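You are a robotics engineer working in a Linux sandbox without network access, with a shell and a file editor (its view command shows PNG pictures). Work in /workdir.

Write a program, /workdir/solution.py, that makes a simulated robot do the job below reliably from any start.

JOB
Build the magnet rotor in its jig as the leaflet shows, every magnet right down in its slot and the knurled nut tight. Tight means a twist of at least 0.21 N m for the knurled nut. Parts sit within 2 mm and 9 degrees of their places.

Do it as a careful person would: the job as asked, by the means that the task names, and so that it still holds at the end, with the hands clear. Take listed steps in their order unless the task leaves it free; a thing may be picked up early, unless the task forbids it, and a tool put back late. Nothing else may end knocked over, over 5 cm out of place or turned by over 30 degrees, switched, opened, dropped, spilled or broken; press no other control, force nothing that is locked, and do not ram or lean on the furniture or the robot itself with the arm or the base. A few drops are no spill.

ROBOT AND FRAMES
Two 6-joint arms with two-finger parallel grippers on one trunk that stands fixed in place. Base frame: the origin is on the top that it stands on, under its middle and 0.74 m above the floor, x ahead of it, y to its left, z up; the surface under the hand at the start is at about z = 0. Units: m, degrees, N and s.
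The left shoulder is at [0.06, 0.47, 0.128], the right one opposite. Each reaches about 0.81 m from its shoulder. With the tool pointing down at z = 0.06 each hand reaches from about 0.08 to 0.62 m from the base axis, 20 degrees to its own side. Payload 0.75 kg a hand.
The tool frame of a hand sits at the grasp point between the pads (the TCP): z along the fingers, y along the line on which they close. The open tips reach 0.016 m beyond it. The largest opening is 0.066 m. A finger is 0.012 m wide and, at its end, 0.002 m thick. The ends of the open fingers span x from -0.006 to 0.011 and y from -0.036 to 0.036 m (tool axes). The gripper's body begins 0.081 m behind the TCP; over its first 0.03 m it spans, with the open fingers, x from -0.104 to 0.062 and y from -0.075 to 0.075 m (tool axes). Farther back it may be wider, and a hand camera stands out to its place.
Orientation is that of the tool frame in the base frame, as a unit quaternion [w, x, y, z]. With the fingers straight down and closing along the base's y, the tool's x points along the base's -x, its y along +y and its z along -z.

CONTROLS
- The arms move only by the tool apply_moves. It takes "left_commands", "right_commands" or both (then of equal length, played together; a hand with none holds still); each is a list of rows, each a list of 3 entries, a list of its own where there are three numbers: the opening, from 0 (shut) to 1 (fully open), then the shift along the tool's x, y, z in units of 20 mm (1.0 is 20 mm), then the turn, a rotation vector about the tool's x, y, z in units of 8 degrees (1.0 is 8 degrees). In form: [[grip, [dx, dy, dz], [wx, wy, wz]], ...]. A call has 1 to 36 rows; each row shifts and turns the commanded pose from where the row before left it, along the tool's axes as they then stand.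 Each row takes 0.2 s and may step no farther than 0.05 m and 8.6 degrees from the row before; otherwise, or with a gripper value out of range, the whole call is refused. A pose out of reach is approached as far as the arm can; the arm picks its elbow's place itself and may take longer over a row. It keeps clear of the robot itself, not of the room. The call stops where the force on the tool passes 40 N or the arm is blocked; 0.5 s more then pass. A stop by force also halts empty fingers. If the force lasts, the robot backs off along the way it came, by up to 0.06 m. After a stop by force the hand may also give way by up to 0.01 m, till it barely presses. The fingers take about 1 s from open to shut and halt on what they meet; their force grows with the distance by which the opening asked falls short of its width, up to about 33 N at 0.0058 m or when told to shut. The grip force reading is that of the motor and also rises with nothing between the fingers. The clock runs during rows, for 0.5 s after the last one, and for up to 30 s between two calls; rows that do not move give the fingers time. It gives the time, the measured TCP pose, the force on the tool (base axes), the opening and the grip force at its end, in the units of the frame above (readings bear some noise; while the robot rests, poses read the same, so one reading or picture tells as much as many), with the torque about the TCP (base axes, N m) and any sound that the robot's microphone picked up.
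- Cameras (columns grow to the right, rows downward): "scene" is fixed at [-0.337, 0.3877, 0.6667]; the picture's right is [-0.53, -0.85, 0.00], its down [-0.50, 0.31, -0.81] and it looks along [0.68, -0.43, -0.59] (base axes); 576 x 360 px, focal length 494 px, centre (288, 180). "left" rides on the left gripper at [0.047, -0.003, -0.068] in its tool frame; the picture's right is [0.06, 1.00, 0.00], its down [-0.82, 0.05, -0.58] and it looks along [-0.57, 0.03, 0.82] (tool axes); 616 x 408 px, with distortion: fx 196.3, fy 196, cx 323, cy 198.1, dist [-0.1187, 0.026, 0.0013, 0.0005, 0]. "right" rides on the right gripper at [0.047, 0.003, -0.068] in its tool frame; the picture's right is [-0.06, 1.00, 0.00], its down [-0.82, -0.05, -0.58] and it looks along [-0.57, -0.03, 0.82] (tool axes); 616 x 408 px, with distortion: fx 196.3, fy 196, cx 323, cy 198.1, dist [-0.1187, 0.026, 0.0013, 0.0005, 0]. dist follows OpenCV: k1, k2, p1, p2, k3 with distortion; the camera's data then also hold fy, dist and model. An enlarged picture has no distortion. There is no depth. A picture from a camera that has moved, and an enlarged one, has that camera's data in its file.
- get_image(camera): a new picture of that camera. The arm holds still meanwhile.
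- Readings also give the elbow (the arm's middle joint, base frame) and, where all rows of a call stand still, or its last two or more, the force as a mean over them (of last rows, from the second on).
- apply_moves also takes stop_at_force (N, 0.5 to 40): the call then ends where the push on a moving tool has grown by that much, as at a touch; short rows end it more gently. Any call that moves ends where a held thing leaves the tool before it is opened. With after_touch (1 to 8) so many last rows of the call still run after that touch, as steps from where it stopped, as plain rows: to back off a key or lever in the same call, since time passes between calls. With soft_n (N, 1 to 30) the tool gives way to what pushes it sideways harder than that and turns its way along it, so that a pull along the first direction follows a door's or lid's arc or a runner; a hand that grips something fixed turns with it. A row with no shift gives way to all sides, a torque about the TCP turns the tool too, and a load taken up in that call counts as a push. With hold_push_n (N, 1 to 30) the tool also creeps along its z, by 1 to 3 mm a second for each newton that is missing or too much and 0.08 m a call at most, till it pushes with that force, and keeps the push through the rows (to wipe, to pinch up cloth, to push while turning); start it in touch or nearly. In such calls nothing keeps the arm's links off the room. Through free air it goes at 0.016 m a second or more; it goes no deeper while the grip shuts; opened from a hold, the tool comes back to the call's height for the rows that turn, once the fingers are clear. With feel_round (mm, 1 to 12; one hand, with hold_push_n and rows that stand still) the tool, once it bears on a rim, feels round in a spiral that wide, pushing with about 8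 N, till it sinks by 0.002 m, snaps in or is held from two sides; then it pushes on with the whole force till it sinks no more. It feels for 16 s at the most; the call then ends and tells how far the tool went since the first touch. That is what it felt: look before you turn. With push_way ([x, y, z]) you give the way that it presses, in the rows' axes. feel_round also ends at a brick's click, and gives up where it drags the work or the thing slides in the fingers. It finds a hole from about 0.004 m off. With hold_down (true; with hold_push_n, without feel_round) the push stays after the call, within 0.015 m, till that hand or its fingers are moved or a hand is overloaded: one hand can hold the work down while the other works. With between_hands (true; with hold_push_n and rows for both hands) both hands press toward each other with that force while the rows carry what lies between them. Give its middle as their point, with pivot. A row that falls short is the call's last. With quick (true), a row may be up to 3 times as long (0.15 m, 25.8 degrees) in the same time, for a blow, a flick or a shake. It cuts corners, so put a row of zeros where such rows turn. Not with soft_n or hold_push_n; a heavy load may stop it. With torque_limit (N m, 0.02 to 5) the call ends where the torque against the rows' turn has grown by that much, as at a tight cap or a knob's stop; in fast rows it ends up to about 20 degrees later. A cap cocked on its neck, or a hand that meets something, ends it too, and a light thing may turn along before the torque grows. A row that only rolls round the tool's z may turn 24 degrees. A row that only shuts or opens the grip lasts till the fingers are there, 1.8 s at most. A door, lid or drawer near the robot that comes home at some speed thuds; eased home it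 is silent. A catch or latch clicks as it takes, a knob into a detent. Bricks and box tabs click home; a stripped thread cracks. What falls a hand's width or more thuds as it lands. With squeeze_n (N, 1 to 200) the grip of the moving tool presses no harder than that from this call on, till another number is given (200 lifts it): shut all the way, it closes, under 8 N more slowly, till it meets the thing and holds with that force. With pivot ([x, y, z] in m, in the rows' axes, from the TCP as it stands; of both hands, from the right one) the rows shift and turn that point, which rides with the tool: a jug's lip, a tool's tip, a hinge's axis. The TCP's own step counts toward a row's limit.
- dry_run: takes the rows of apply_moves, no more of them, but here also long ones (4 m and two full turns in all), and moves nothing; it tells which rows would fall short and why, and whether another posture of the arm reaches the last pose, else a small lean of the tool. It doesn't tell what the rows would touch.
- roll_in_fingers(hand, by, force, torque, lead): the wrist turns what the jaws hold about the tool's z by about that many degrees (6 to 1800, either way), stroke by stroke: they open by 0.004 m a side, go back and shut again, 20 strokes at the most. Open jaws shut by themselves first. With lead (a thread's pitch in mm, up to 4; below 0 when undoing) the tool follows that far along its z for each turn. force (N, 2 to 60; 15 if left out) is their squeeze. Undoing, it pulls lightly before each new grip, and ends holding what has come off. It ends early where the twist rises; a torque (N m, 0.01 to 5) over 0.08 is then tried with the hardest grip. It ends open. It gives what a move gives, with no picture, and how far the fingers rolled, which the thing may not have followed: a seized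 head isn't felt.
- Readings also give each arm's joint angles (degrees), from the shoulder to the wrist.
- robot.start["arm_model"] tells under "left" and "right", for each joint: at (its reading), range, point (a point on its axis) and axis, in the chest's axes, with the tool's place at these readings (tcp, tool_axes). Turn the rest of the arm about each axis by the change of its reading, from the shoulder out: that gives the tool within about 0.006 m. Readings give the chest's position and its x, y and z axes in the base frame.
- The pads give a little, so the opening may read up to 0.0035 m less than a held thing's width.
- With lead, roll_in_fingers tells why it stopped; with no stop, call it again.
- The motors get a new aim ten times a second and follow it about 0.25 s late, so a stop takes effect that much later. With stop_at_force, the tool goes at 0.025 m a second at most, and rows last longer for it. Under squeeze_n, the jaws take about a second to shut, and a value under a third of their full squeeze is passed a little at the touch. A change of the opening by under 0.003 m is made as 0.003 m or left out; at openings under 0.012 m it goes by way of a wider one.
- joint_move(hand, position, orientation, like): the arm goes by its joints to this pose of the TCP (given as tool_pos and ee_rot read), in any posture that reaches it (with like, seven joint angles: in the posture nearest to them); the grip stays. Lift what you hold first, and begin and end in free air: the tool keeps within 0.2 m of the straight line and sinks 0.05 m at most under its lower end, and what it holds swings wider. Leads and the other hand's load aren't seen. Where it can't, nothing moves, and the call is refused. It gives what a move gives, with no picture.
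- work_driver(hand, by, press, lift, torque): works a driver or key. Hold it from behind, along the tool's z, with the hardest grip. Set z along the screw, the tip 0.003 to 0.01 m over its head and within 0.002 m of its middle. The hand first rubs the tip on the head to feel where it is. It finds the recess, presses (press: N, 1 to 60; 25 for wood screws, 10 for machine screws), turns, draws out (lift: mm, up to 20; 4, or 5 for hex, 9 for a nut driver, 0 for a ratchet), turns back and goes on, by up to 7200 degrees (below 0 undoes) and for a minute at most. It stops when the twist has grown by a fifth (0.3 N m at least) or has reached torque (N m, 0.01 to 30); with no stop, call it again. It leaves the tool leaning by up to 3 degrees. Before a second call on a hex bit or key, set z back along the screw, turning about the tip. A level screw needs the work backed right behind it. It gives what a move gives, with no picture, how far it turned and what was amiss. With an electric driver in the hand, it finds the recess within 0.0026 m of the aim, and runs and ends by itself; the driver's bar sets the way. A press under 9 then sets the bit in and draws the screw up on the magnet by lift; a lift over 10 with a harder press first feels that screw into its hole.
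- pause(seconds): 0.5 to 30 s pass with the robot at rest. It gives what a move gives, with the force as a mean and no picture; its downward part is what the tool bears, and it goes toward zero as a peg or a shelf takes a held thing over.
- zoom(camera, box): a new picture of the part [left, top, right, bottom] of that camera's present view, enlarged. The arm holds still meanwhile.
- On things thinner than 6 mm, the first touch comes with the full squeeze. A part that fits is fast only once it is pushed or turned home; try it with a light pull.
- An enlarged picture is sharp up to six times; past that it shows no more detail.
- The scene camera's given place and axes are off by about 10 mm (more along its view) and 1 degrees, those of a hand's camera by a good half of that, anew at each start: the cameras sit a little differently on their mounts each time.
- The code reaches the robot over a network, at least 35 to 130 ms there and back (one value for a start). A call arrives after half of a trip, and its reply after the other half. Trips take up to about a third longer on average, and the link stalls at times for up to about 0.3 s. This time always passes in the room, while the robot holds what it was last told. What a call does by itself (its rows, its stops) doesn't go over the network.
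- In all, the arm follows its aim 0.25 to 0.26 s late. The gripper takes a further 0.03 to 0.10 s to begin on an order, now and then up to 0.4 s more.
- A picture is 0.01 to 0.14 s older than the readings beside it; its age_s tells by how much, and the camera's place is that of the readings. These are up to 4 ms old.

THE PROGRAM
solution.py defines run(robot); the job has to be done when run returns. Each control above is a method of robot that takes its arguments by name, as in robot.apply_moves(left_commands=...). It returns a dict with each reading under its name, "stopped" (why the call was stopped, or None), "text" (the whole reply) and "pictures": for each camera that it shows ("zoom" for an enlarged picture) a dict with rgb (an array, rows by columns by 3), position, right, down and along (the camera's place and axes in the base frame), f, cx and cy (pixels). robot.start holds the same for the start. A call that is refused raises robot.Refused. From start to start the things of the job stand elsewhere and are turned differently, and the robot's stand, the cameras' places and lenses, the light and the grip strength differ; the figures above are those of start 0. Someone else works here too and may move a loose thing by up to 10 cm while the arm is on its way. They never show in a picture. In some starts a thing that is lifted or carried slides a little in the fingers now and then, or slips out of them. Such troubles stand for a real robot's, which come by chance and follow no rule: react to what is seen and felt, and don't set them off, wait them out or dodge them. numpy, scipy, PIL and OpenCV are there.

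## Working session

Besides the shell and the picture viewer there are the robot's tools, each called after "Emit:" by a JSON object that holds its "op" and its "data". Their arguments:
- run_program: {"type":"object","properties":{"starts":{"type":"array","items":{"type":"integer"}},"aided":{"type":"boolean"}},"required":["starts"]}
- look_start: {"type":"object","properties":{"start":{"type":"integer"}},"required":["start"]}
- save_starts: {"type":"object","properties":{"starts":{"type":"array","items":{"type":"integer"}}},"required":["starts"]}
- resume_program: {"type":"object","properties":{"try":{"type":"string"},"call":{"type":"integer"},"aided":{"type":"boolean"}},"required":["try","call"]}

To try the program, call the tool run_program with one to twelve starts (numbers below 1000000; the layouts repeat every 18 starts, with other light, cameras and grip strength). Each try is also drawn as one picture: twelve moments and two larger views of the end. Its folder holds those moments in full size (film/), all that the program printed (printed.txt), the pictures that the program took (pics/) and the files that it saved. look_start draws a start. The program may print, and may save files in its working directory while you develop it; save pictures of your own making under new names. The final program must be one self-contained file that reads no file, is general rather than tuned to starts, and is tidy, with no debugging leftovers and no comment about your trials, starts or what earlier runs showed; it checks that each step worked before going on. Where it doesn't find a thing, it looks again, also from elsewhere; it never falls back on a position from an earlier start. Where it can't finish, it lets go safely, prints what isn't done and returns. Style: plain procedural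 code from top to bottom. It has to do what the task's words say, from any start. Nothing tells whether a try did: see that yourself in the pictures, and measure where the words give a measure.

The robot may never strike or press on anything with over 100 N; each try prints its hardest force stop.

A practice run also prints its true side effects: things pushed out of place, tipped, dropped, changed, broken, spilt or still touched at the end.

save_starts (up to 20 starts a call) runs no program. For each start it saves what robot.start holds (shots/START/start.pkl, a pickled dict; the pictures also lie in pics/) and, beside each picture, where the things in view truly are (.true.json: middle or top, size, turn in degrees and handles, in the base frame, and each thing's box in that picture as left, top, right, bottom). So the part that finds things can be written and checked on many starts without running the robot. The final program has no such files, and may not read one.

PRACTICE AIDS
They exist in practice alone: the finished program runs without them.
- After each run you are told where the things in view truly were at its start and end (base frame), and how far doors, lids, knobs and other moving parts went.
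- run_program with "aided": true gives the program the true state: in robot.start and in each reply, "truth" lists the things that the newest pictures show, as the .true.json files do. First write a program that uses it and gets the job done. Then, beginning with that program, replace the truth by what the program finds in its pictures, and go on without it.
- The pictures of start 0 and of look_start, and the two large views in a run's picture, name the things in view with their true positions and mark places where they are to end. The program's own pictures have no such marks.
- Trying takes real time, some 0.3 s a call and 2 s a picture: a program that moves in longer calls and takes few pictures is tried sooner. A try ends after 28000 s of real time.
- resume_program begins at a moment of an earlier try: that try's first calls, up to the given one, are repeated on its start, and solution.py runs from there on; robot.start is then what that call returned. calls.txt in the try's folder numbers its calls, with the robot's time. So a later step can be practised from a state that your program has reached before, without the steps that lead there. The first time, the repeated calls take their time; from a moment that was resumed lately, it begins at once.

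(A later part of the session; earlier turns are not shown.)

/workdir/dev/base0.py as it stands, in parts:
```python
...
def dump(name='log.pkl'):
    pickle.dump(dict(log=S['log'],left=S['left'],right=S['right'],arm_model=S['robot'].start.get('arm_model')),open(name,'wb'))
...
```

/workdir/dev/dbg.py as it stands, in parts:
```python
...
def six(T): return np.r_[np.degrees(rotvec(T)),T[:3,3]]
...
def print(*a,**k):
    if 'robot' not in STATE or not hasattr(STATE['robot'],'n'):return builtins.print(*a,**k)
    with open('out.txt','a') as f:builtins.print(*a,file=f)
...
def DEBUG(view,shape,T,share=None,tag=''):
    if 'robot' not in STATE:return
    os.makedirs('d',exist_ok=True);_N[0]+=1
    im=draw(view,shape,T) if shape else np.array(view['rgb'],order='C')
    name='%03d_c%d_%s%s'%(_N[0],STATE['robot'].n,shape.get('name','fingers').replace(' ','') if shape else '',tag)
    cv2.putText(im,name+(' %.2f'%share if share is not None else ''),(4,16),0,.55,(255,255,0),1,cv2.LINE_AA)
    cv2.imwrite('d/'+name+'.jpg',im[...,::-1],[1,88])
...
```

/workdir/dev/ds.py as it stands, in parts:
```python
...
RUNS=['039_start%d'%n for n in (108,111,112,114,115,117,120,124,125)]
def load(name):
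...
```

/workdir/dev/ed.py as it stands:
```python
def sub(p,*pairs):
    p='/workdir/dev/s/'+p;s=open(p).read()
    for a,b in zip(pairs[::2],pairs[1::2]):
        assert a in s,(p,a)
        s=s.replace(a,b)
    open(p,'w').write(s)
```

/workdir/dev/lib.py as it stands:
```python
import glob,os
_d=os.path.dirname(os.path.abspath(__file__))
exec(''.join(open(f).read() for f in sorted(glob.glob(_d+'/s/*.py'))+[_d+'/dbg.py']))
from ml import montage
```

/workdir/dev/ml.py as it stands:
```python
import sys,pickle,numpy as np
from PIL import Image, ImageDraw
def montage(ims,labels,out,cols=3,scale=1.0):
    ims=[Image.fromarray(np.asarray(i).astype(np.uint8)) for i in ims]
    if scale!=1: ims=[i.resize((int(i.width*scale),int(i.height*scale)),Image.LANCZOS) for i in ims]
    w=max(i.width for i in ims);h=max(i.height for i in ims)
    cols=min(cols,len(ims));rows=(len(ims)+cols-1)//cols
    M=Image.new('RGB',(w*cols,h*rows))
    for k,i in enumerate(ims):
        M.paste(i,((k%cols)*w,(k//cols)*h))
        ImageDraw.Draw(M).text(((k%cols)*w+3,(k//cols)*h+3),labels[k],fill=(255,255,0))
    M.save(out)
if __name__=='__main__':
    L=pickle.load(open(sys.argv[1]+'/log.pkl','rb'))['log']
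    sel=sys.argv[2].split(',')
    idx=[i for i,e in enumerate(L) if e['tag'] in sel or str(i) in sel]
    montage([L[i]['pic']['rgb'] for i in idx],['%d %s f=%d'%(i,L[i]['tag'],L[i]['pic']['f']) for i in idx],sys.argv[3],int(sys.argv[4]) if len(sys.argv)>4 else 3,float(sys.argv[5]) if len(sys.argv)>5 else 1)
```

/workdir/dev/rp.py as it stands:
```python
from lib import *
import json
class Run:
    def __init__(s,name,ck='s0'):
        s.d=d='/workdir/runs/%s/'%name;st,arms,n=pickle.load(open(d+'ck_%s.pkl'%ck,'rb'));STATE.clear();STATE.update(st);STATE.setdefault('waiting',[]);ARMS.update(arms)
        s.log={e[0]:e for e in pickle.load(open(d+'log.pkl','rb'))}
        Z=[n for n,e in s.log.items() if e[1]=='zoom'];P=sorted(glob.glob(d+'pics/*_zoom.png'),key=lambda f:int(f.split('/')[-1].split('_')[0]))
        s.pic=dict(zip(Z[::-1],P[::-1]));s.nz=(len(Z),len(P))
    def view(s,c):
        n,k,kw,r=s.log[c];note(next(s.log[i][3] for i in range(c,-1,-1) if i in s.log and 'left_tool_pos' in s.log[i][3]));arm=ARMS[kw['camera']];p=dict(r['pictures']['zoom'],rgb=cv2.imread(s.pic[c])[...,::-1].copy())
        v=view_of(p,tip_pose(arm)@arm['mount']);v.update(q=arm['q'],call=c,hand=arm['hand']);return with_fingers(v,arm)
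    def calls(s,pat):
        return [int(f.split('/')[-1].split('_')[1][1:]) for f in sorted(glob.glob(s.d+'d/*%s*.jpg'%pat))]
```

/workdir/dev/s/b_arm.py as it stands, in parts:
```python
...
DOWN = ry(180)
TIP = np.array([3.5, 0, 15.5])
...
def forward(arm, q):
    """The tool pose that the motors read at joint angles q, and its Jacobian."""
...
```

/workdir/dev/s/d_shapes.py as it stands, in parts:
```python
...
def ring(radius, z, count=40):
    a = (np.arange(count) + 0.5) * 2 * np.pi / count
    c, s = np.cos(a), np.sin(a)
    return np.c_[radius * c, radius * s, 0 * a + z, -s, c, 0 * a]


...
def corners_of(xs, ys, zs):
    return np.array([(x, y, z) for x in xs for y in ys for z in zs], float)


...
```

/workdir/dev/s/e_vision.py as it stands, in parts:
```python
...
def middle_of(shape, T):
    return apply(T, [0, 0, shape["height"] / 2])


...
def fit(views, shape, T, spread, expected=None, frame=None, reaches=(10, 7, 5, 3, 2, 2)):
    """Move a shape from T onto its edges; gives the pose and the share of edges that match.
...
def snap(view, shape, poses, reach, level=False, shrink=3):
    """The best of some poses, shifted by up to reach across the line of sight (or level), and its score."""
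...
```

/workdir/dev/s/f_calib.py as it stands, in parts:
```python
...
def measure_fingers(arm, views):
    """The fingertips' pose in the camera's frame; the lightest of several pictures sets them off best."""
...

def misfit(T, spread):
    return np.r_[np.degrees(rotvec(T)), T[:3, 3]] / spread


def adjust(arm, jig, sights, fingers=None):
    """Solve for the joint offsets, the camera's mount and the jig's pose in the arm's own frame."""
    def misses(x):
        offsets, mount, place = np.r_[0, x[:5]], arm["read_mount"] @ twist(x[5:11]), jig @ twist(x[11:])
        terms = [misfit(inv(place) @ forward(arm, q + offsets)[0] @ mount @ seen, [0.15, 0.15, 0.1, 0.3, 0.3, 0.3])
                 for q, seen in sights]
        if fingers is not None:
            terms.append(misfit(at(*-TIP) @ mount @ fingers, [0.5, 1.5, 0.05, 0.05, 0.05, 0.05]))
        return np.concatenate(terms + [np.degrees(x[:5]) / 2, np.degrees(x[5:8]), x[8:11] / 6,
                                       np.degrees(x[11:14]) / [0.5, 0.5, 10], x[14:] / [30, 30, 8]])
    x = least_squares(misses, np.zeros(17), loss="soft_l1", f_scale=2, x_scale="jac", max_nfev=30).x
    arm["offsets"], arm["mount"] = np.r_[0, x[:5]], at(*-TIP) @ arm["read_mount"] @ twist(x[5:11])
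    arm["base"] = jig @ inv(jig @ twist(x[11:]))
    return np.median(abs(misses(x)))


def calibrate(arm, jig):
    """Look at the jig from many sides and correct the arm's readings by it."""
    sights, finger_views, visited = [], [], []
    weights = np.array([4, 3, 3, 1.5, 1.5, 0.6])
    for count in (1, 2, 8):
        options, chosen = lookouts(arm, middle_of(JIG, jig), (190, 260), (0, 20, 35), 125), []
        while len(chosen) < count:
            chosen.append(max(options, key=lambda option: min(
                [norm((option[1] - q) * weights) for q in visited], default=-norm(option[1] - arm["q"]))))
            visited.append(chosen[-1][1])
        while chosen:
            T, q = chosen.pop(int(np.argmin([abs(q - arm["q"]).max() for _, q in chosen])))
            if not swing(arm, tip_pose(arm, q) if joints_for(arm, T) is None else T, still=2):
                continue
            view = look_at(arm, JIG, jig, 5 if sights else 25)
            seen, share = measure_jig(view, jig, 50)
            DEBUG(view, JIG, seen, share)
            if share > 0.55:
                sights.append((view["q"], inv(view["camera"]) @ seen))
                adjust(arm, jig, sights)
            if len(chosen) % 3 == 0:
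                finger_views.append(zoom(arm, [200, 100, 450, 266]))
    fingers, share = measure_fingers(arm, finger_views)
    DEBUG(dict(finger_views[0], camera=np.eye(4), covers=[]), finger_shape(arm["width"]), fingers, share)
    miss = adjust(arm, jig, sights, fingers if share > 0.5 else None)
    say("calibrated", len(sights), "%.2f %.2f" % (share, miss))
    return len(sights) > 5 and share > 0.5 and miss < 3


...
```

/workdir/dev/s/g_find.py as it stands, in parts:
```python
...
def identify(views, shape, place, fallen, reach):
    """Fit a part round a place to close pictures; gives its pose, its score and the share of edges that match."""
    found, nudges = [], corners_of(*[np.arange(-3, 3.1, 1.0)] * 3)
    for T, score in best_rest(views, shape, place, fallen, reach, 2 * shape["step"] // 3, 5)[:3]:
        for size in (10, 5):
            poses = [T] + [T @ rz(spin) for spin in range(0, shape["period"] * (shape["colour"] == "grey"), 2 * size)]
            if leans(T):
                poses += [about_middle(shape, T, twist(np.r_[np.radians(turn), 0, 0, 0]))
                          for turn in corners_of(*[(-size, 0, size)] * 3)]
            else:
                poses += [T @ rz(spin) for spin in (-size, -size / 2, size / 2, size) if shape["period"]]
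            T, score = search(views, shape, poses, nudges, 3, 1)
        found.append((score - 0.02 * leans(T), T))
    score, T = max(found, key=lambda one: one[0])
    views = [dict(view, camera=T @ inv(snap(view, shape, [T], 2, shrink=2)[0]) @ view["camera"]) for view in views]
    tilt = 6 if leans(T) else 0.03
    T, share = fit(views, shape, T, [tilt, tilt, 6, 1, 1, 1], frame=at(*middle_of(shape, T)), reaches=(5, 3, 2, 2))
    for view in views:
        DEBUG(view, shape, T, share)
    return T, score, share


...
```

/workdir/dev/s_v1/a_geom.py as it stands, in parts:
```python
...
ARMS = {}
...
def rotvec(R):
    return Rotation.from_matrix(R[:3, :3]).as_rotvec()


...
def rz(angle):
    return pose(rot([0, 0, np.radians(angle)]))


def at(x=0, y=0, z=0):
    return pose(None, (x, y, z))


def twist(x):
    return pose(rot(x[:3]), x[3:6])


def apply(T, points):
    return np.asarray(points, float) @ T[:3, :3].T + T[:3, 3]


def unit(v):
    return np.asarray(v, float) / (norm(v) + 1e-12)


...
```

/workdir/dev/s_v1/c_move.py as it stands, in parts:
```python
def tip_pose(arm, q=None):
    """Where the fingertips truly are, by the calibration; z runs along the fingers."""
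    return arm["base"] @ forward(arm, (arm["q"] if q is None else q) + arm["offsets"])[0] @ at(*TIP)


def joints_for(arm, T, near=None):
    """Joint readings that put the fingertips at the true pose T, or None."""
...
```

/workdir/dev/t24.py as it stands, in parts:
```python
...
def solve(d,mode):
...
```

```bash
cd /workdir/dev; python - <<'E'
from ed import sub
src=open('s/f_calib.py').read()
a=src.index('def misfit');b=src.index('def calibrate')
src=src[:a]+'''def misfit(T, spread):
    return np.r_[np.degrees(rotvec(T)), T[:3, 3]] / spread


def adjust(arm, jig, sights, fingers=None):
    """Solve for the joint offsets, the camera's mount and the jig's pose in the arm's own frame; gives the mean miss."""
    marks = np.vstack([ring(21, 28, 6)[:, :3], corners_of((-55, 55), (-40, 40), [6.3])])

    def misses(x):
        offsets, mount, place = np.r_[0, x[:5]], arm["read_mount"] @ twist(x[5:11]), jig @ twist(x[11:])
        terms = []
        for q, seen in sights:
            due, shown = apply(inv(forward(arm, q + offsets)[0] @ mount) @ place, marks), apply(seen, marks)
            terms.append((due - shown * due[:, 2:] / shown[:, 2:])[:, :2].ravel() / 0.4)
        if fingers is not None:
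            terms.append(misfit(at(*-TIP) @ mount @ fingers, [0.5, 1.5, 0.05, 0.05, 0.05, 0.05]))
        return np.concatenate(terms + [np.degrees(x[:5]) / 2, np.degrees(x[5:8]), x[8:11] / 6,
                                       np.degrees(x[11:14]) / [0.5, 0.5, 10], x[14:] / [30, 30, 8]])
    x = least_squares(misses, np.zeros(17), method="lm", ftol=1e-4).x
    arm["offsets"], arm["mount"] = np.r_[0, x[:5]], at(*-TIP) @ arm["read_mount"] @ twist(x[5:11])
    arm["base"] = jig @ inv(jig @ twist(x[11:]))
    return 0.4 * np.sqrt(np.mean(misses(x)[:20 * len(sights)] ** 2))


'''+src[b:]
src=src.replace("and miss < 3","and miss < 0.7")
open('s/f_calib.py','w').write(src)
E
cat > t26.py <<'E'
from lib import *
import rp
from rp import Run
D=pickle.load(open('/tmp/sights.pkl','rb'));name=None
for d in D:
    if d['name']!=name:name=d['name'];R=Run(name)
    arm=rp.ARMS[d['hand']]
    cs=[c for c,e in R.log.items() if e[1]=='zoom' and list(e[2]['box'])==[200,100,450,266] and e[2]['camera']==d['hand']]
    vs=[R.view(c) for c in cs];d['fingers'],sh=rp.measure_fingers(arm,vs)
    old=dict(arm);t=time.time()
    miss=rp.adjust(arm,d['jig'],[(s['q'],s['seen']) for s in d['sights']],d['fingers'])
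    q=d['sights'][0]['q'];T=d['jig']@at(z=70)@rz(-90)@DOWN;q=joints_for(old,T)
    print(name[4:],d['hand'][0],'%.2f %.2f %.1fs'%(sh,miss,time.time()-t),np.degrees(arm['offsets'][1:]),six(inv(tip_pose(old,q))@tip_pose(arm,q)),six(arm['mount']@d['fingers'])[:3],flush=True)
pickle.dump(D,open('/tmp/sights.pkl','wb'))
E
time python t26.py
```

```text
start108 l 1.00 0.25 0.2s [  0.21  -0.17   2.60   1.39  -6.11] [  0.21   0.00   0.00  -0.23   0.08  -0.12] [  0.35   0.32   0.00]
start108 r 1.00 0.16 0.2s [  1.14  -0.33  -2.45  -0.87   2.10] [ -0.07  -0.04   0.03  -0.13   0.15   0.04] [ -0.35   0.71   0.00]
start111 l 1.00 0.45 0.2s [  0.95  -0.49  -0.86   3.86   2.02] [  0.06  -0.08   0.02  -0.51  -0.14  -0.68] [  0.10   0.59   0.00]
start111 r 1.00 0.23 0.2s [ -0.31   0.32   1.03   1.99   0.46] [ -0.09  -0.00  -0.05   0.07  -0.34   0.00] [ -0.32   0.64  -0.00]
start112 l 1.00 0.22 0.2s [  0.65  -0.39   1.35   0.35   0.48] [  0.11  -0.04  -0.01  -0.04   0.00  -0.13] [  0.48   0.53  -0.00]
start112 r 1.00 0.14 0.2s [  0.21   0.45   0.83  -0.64  -2.05] [ -0.03   0.02   0.00  -0.04   0.03  -0.11] [ -0.39   0.77  -0.00]
start114 l 1.00 0.18 0.2s [  0.36  -0.65   1.25  -0.48   2.22] [  0.03  -0.06   0.00  -0.07  -0.05  -0.09] [  0.19   0.78  -0.00]
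start114 r 1.00 0.28 0.2s [  0.69  -1.21   4.99  -0.60   0.75] [ -0.26   0.18   0.07  -0.41   0.45   0.16] [ -0.18   0.81   0.00]
start115 l 1.00 0.37 0.2s [  0.07  -0.14  -1.66   1.29   0.70] [ -0.08   0.02   0.07  -0.25  -0.00  -0.29] [  0.25   0.69  -0.00]
start115 r 1.00 0.23 0.2s [  0.79  -0.09  -1.95  -0.03   0.72] [ -0.14   0.14   0.04  -0.14   0.05   0.25] [ -0.25   0.74  -0.00]
start117 l 1.00 0.25 0.2s [  1.55  -0.64  -2.06   1.61   0.63] [ -0.04  -0.22  -0.02  -0.25  -0.08   0.16] [  0.18   0.58   0.00]
start117 r 1.00 0.15 0.2s [  1.00  -0.07  -0.21   2.02   0.20] [ -0.04  -0.03   0.00  -0.08   0.21   0.23] [ -0.26   0.75   0.00]
start120 l 1.00 0.20 0.2s [  0.58  -0.18   3.59  -0.62  -4.71] [  0.09  -0.05  -0.02  -0.12  -0.19  -0.27] [  0.28   0.73   0.00]
start120 r 1.00 0.18 0.2s [  0.69  -0.34   0.03   1.02  -0.20] [ -0.13  -0.02   0.01  -0.06   0.28   0.10] [ -0.32   0.56  -0.00]
start123 l 1.00 0.22 0.2s [  0.72  -1.06  -0.78   1.07   3.17] [  0.07   0.06  -0.03  -0.03  -0.01  -0.31] [  0.09   0.61  -0.00]
start123 r 1.00 0.12 0.2s [  0.33  -0.00   0.98  -0.22   1.66] [ -0.02  -0.02  -0.00   0.10  -0.07  -0.04] [ -0.16   0.90  -0.00]
start124 l 1.00 0.27 0.2s [  0.59   0.05  -1.17  -1.19  -0.54] [ -0.06  -0.15   0.07  -0.33   0.05  -0.21] [  0.28   0.67   0.00]
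start124 r 1.00 0.20 0.2s [  0.54   0.39   2.41  -1.60  -2.72] [ -0.13  -0.04   0.03  -0.12   0.19   0.06] [ -0.32   0.59  -0.00]
start125 l 1.00 0.23 0.2s [  0.78   0.11   2.14  -0.64   2.98] [  0.16  -0.02   0.00  -0.12  -0.01  -0.33] [  0.32   0.75  -0.00]
start125 r 1.00 0.24 0.2s [  0.50   0.16   4.53   1.80  -3.32] [ -0.09  -0.06   0.02  -0.10   0.27   0.14] [ -0.27   0.47  -0.00]
start216 l 1.00 0.30 0.2s [  0.55  -0.12   2.58   1.29  -6.16] [  0.10  -0.11   0.03  -0.32  -0.09  -0.27] [  0.30   0.71   0.00]
start216 r 1.00 0.17 0.2s [  1.01  -0.40  -2.46  -0.83   1.80] [ -0.02  -0.14  -0.00  -0.09   0.03   0.03] [ -0.36   0.78  -0.00]
start217 l 1.00 0.40 0.2s [  0.07   0.45   2.52   1.75  -0.15] [  0.11   0.09  -0.04  -0.30  -0.24  -0.36] [  0.23   0.66   0.00]
start217 r 1.00 0.28 0.2s [ -0.04   0.23   2.28  -1.81   0.13] [ -0.17  -0.02   0.12  -0.09  -0.19  -0.26] [ -0.33   0.78  -0.00]
start218 l 1.00 0.37 0.2s [ -0.06  -0.58   0.34   0.72   3.54] [  0.04  -0.00  -0.07  -0.10   0.11  -0.08] [  0.29   0.79  -0.00]
start218 r 1.00 0.19 0.2s [  0.43  -0.89  -0.28   0.80   0.82] [  0.04  -0.09   0.03   0.18  -0.06  -0.10] [ -0.32   0.85  -0.00]
start222 l 1.00 0.14 0.2s [ -0.01  -0.60   1.29  -0.45   2.21] [  0.04  -0.03  -0.00  -0.04  -0.06  -0.07] [  0.27   0.77   0.00]
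start222 r 1.00 0.34 0.2s [  0.40  -1.31   4.91  -0.37  -0.40] [ -0.02  -0.05   0.05  -0.15   0.09   0.21] [ -0.30   0.66  -0.00]
start228 l 1.00 0.18 0.2s [  0.45  -0.21   3.55  -0.48  -4.80] [  0.05  -0.07  -0.02   0.80  -0.76  -0.19] [  0.28   0.72   0.00]
start228 r 1.00 0.14 0.2s [  0.81  -0.28   0.01   1.02  -0.11] [ -0.13  -0.02   0.05  -0.03   0.15  -0.06] [ -0.36   0.75  -0.00]
start231 l 1.00 0.20 0.2s [  1.00  -0.90  -0.77   0.92   3.00] [  0.07   0.04  -0.01  -0.01  -0.07  -0.29] [  0.27   0.64   0.00]
start231 r 1.00 0.20 0.2s [ -0.16   0.68   0.88  -0.66   1.59] [  0.03  -0.02   0.01   0.05   0.11   0.16] [ -0.35   0.68   0.00]
real	0m12.189s
user	0m12.194s
sys	0m0.124s
```

```bash
cd /workdir/dev; cat t14.py ds.py t20.py x.py; grep -h confirm ../runs/043_start21[78]/out.txt
```

```text
from ds import *
import sys
say=lambda *a:None
import lib;lib.say=say
for name in RUNS[int(sys.argv[1])::2]:
    r=load(name)
    for si,s in enumerate(r.sets):
        for t,cs in s['close']:
            if len(sys.argv)>2 and t['name'][:2] not in sys.argv[2]:continue
            sh=t['shape'];vs=[r.view(c) for c in cs];t0=time.process_time()
            if not vs:continue
            T,sc,share=identify(vs,sh,t['c']+[5,-4,0],si==1,18)
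            d=middle_of(sh,T)-t['c'];tt=t['tilt'];te=abs(tilt_of(T)-tt)
            if sh['two_ended']:te=min(te,abs(180-tilt_of(T)-tt))
            bad=norm(d)>4.5 or te>7
            print(name[9:],si,t['name'][:2],'t%3d z%2d'%(tt,t['c'][2]),'sc %.2f sh %.2f'%(sc,share),'d %.1f %.1f %.1f'%tuple(d),'te %d'%te,'%.0fs'%(time.process_time()-t0),'BAD' if bad else '',flush=True)
            if bad:cv2.imwrite('/tmp/bad_%s_%d_%d.png'%(name[9:],si,cs[0]),np.hstack([cv2.resize(draw(v,sh,T),(300,200),interpolation=cv2.INTER_AREA) for v in vs])[...,::-1])
from rp import *
SHP={'ro':SHAFT,'br':PLATE,'sl':CORE,'kn':NUT,'wi':WIDE,'na':NARROW}
RUNS=['039_start%d'%n for n in (108,111,112,114,115,117,120,124,125)]
def load(name):
    r=Run(name);D=pickle.load(open(r.d+'drops.pkl','rb'));S=r.calls('survey');r.W=D['W'];r.sets=[]
    for s in D['sets']:
        r.sets.append(dict(truth=[dict(t,c=apply(r.W,1000*np.array(t['centre'])),shape=SHP.get(t['name'][:2])) for t in s['truth']],
            survey=[c for c in S if s['survey'][0]<c<=s['survey'][1]],
            close=[(dict(t,c=apply(r.W,1000*np.array(t['centre'])),shape=SHP[t['name'][:2]]),[c for c in range(n+1,m+1) if c in r.pic]) for t,n,m in s['close']]))
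    r.tray=D['tray'][0],[c for c in range(D['tray'][1]+1,D['tray'][2]+1) if c in r.pic]
    return r
from rp import *
import re,lib;lib.say=lambda *a:None
YAW={0:-101,1:-134,2:-162,6:-21,12:66,15:-52,4:83}
for d in glob.glob('/workdir/shots/*'):
    try:
        for f in glob.glob(d+'/**/*.true.json',recursive=True):
            J=json.load(open(f));J=J if isinstance(J,list) else J.get('things',[])
            for t in J:
                if t['name']=='rotor shaft':YAW[int(d.split('/')[-1].replace('start',''))%18]=t['yaw']
    except Exception as e:print(e)
print(YAW);D=[]
for d in sorted(glob.glob('/workdir/runs/0[34][379]_start*')):
    name=d.split('/')[-1];n=int(name.split('start')[1])
    if not os.path.exists(d+'/out.txt') or not os.path.exists(d+'/ck_s0.pkl'):continue
    m=re.search(r'\[(\d+) \d+s\] confirm shaft \[(.*)\] tilt 0',open(d+'/out.txt').read())
    if not m:continue
    r=Run(name);c=int(m[1]);p=np.array(re.findall(r'-?[\d.]+',m[2]),float)
    cs=[k for k in sorted(r.pic) if k<=c][-2:];vs=[r.view(k) for k in cs]
    T,sc,sh=identify(vs,SHAFT,p,False,10);later=[r.view(k) for k in sorted(r.pic) if k>c][:2]
    print(name,YAW[n%18],'err %d'%((heading(T)-YAW[n%18]+90)%180-90),'%.2f'%sc,flush=True)
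    keep=lambda v:{k:x for k,x in v.items() if isinstance(k,str)}
    D.append((name,YAW[n%18],T,[keep(v) for v in vs],[keep(v) for v in later]))
pickle.dump(D,open('/tmp/spin.pkl','wb'))
SHP={'ro':SHAFT,'br':PLATE,'sl':CORE,'kn':NUT,'wi':WIDE,'na':NARROW}
def drops():
    jig=STATE['jig'];rng=np.random.default_rng(int(jig[0,3]*100));tr=STATE['robot'].start['truth']
    tr=STATE['robot'].get_image(camera='scene')['truth']+tr
    def uniq(tr):
        out=[]
        for t in tr:
            if not any(t['name']==u['name'] and norm(np.subtract(t['centre'],u['centre']))<.004 for u in out):out.append(t)
        return out
    tr=uniq(tr)
    p=max((t['centre'] for t in tr if 'plate' in t['name']),key=lambda c:c[1]);tj=at(1000*p[0]-65,1000*p[1]-259,0)@rz(-90)
    W=(jig if heading(jig)<0 else jig@rz(180))@inv(tj);data=dict(W=W,sets=[]);tray=W@tj@rz(90)@at(28,-225)@rz(-90)
    def close(tr,first):
        out=[]
        for t in tr:
            c=apply(W,1000*np.array(t['centre']))
            if t['name']=='leaflet' or ('magnet' in t['name'] and t['tilt']<3 and abs(c[2]-19)<1):continue
            if not first and 'plate' in t['name'] and t['tilt']<1 and abs(c[2]-18)<.5:continue
            if c[2]<-20 or norm(c[:2])>750:continue
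            say(t['name'],c,t['yaw'],t['tilt'])
            n=STATE['robot'].n;views_round(c+rng.normal(0,4,3)*[1,1,0],SHP[t['name'][:2]]['radius']+20);out.append((t,n,STATE['robot'].n))
        return out
    data['sets'].append(dict(truth=tr,survey=(0,STATE['robot'].n-1),close=close(tr,True)))
    n=STATE['robot'].n;views_round(middle_of(TRAY,tray),140);data['tray']=(tray,n,STATE['robot'].n)
    pickle.dump(data,open('drops.pkl','wb'))
    def drop(arm,shape,share):
        if share:
            rise(arm);here=tip_pose(arm);p=here[:3,3]+share*(jig[:3,3]-here[:3,3])*[1,1,0]
            make_way(arm,p);swing(arm,pose(here[:3,:3],p))
        p=tip_pose(arm)[:3,3];arm['held']=arm['load']=0;set_grip(arm,66);rise(arm);say('dropped',shape['name'],p)
    for key in ('br','ro','kn','sl'):
        shape=SHP[key]
        try:
            t=[t for t in tr if t['name'][:2]==key][0]
            if 3<t['tilt']<177:continue
            T=W@at(*1000*np.array(t['centre']))@rz(t['yaw']+90*(key in('ro','sl'))*0)@rx(t['tilt'])@at(z=-shape['height']/2)
            T=confirm(shape,T,[(t['tilt'],1000*t['centre'][2])])
            cost,arm,T,G,width,goal=plan(shape,T,ARMS,lambda G:[(T,0)]);take(arm,shape,T,G,width);drop(arm,shape,rng.choice([0,0.25,0.5,0.75]))
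        except Exception as e:print('ERR',shape['name'],repr(e))
    for i,share in zip((3,6,0,5),(0,rng.uniform(0,.3),rng.uniform(.3,.7),rng.uniform(.7,1))):
        shape,P=TRAY_SLOTS[i];T=tray@P
        try:
            cost,arm,T,G,width,goal=plan(shape,T,['right'],lambda G:[(T,0)]);take(arm,shape,T,G,width);drop(arm,shape,share)
        except Exception as e:print('ERR',shape['name'],repr(e))
    n=STATE['robot'].n;survey();m=STATE['robot'].n
    for a in ARMS.values():park(a)
    tr=STATE['robot'].get_image(camera='scene')['truth']
    data['sets'].append(dict(truth=tr,survey=(n,m),close=close(tr,False)))
    pickle.dump(data,open('drops.pkl','wb'))
STEPS=[STEPS[0],('drops',drops,())]
[103 202s] confirm shaft [301.43  41.57  40.95] tilt 0 score 1.01 share 0.81
[141 278s] confirm plate [295.17 224.22  14.46] tilt 0 score 1.23 share 0.74
[183 367s] confirm core [283.02 426.46  12.35] tilt 0 score 0.95 share 0.77
[228 490s] confirm tray [263.60 -170.48  15.47] tilt 0 score 1.11 share 0.93
[486 857s] confirm plate [293.57 311.63  16.30] tilt 0 score 1.29 share 0.89
[522 948s] confirm nut [144.99  67.26   6.65] tilt 3 score 1.15 share 0.55
[102 198s] confirm shaft [226.86 437.69  42.70] tilt 0 score 0.81 share 0.85
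[142 287s] confirm plate [299.82 270.39  17.95] tilt 0 score 1.26 share 0.87
[183 364s] confirm core [405.39 366.92  15.14] tilt 0 score 0.95 share 0.95
[198 401s] confirm core [390.96 388.50  26.87] tilt 98 score 0.05 share 0.01
[208 428s] confirm core [377.79 452.40  16.30] tilt 0 score 0.97 share 0.87
[248 530s] confirm tray [261.78 -126.58  16.32] tilt 0 score 1.11 share 0.98
[516 909s] confirm plate [301.12 358.26  16.00] tilt 0 score 1.27 share 0.93
[551 987s] confirm nut [243.48 182.98   6.85] tilt 0 score 1.07 share 0.64
```

```bash
cd /workdir/dev; cat > t27.py <<'E'
from ds import *
import rp,lib
out=[]
for name in RUNS:
    r=load(name)
    for t,cs in r.sets[0]['close']:
        if len(cs)<2 or 3<t['tilt']<177:continue
        sh=t['shape'];vs=[r.view(c) for c in cs]
        T,sc,share=rp.identify(vs,sh,t['c'],False,8)
        rays=[]
        for v in vs:
            P=snap(v,sh,[T],4,shrink=2)[0];P,s=fit([v],sh,P,[.03,.03,3,5,5,5],reaches=(5,3,2,2))
            rays.append((v['hand'],v['q'],apply(inv(v['camera']),middle_of(sh,P))))
        out.append((name,t['name'],t['centre'],rays,sc))
    print(name,flush=True)
pickle.dump(out,open('/tmp/rays.pkl','wb'))
E
sed -i 's/^        DEBUG(view, shape, T, share)$/        DEBUG(view, shape, T, share)/' s/g_find.py; cat > /tmp/nodbg.py <<'E'
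E
sed -i "s/if 'robot' not in STATE:return/if not hasattr(STATE.get('robot'),'n'):return/" dbg.py
time python t27.py
```

```text
039_start108
039_start111
039_start112
039_start114
039_start115
039_start117
039_start120
039_start124
039_start125
real	0m25.124s
user	0m31.038s
sys	0m0.424s
```

```bash
cd /workdir/dev; cat > t28.py <<'E'
from lib import *
import re
D=pickle.load(open('/tmp/sights.pkl','rb'));Y=pickle.load(open('/tmp/rays.pkl','rb'))
src=open('s/f_calib.py').read();src=src[src.index('def adjust'):src.index('def calibrate')]
def evaluate(tag,code):
    if code:exec(code,globals())
    arms={}
    for d in D:
        if not any(y[0]==d['name'] for y in Y):continue
        a=dict(d['arm'])
        if code:adjust(a,d['jig'],[(s['q'],s['seen']) for s in d['sights']],d['fingers'])
        arms[d['name'],d['hand']]=a
    Z=[];M=[];Z1=[];Dm=[]
    for name,what,c,rays,sc in Y:
        A=0;b=0;L=[]
        for h,q,p in rays:
            a=arms[name,h];C=tip_pose(a,q)@a['mount'];u=C[:3,:3]@unit(p);P=np.eye(3)-np.outer(u,u);A=A+P;b=b+P@C[:3,3];L.append((P,C[:3,3]))
            if what[:2] in('br','sl'):Z1.append(apply(C,p)[2]-1000*c[2])
        x=np.linalg.solve(A,b);Z.append(x[2]-1000*c[2]);M.append(2*norm(L[0][0]@(x-L[0][1])))
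    print(tag,'z mean %.2f sd %.2f max %.2f | miss rms %.2f max %.2f | mono z %.2f sd %.2f'%(np.mean(Z),np.std(Z),np.abs(Z).max(),np.sqrt(np.mean(np.square(M))),max(M),np.mean(Z1),np.std(Z1)),flush=True)
evaluate('old',None)
evaluate('new',src)
for t in (.2,.1,.03):evaluate('tilt %g'%t,src.replace('[0.5, 0.5, 10]','[%g, %g, 10]'%(t,t)))
evaluate('tilt .1 z2',src.replace('[0.5, 0.5, 10]','[.1,.1,10]').replace('[30, 30, 8]','[30,30,2]'))
evaluate('j1',src.replace('np.degrees(x[:5]) / 2','np.degrees(x[:5]) / [.5,.7,3,2,3]'))
evaluate('j1 t.2',src.replace('np.degrees(x[:5]) / 2','np.degrees(x[:5]) / [.5,.7,3,2,3]').replace('[0.5, 0.5, 10]','[.2,.2,10]'))
E
time python t28.py
```

```text
old z mean -1.12 sd 0.78 max 3.45 | miss rms 0.72 max 2.01 | mono z -1.02 sd 0.75
new z mean 0.33 sd 0.76 max 2.09 | miss rms 0.88 max 2.25 | mono z -0.18 sd 0.89
tilt 0.2 z mean 0.36 sd 0.70 max 2.01 | miss rms 0.78 max 2.24 | mono z -0.01 sd 0.81
tilt 0.1 z mean 0.40 sd 0.71 max 2.07 | miss rms 0.74 max 2.21 | mono z 0.12 sd 0.85
tilt 0.03 z mean 0.46 sd 0.82 max 2.93 | miss rms 0.71 max 2.18 | mono z 0.22 sd 1.02
tilt .1 z2 z mean 0.37 sd 0.69 max 2.07 | miss rms 0.73 max 2.21 | mono z 0.10 sd 0.84
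j1 z mean 0.26 sd 0.73 max 1.95 | miss rms 0.84 max 2.24 | mono z -0.20 sd 0.87
j1 t.2 z mean 0.31 sd 0.69 max 1.99 | miss rms 0.77 max 2.23 | mono z -0.04 sd 0.81
real	0m23.815s
user	0m23.921s
sys	0m0.068s
```

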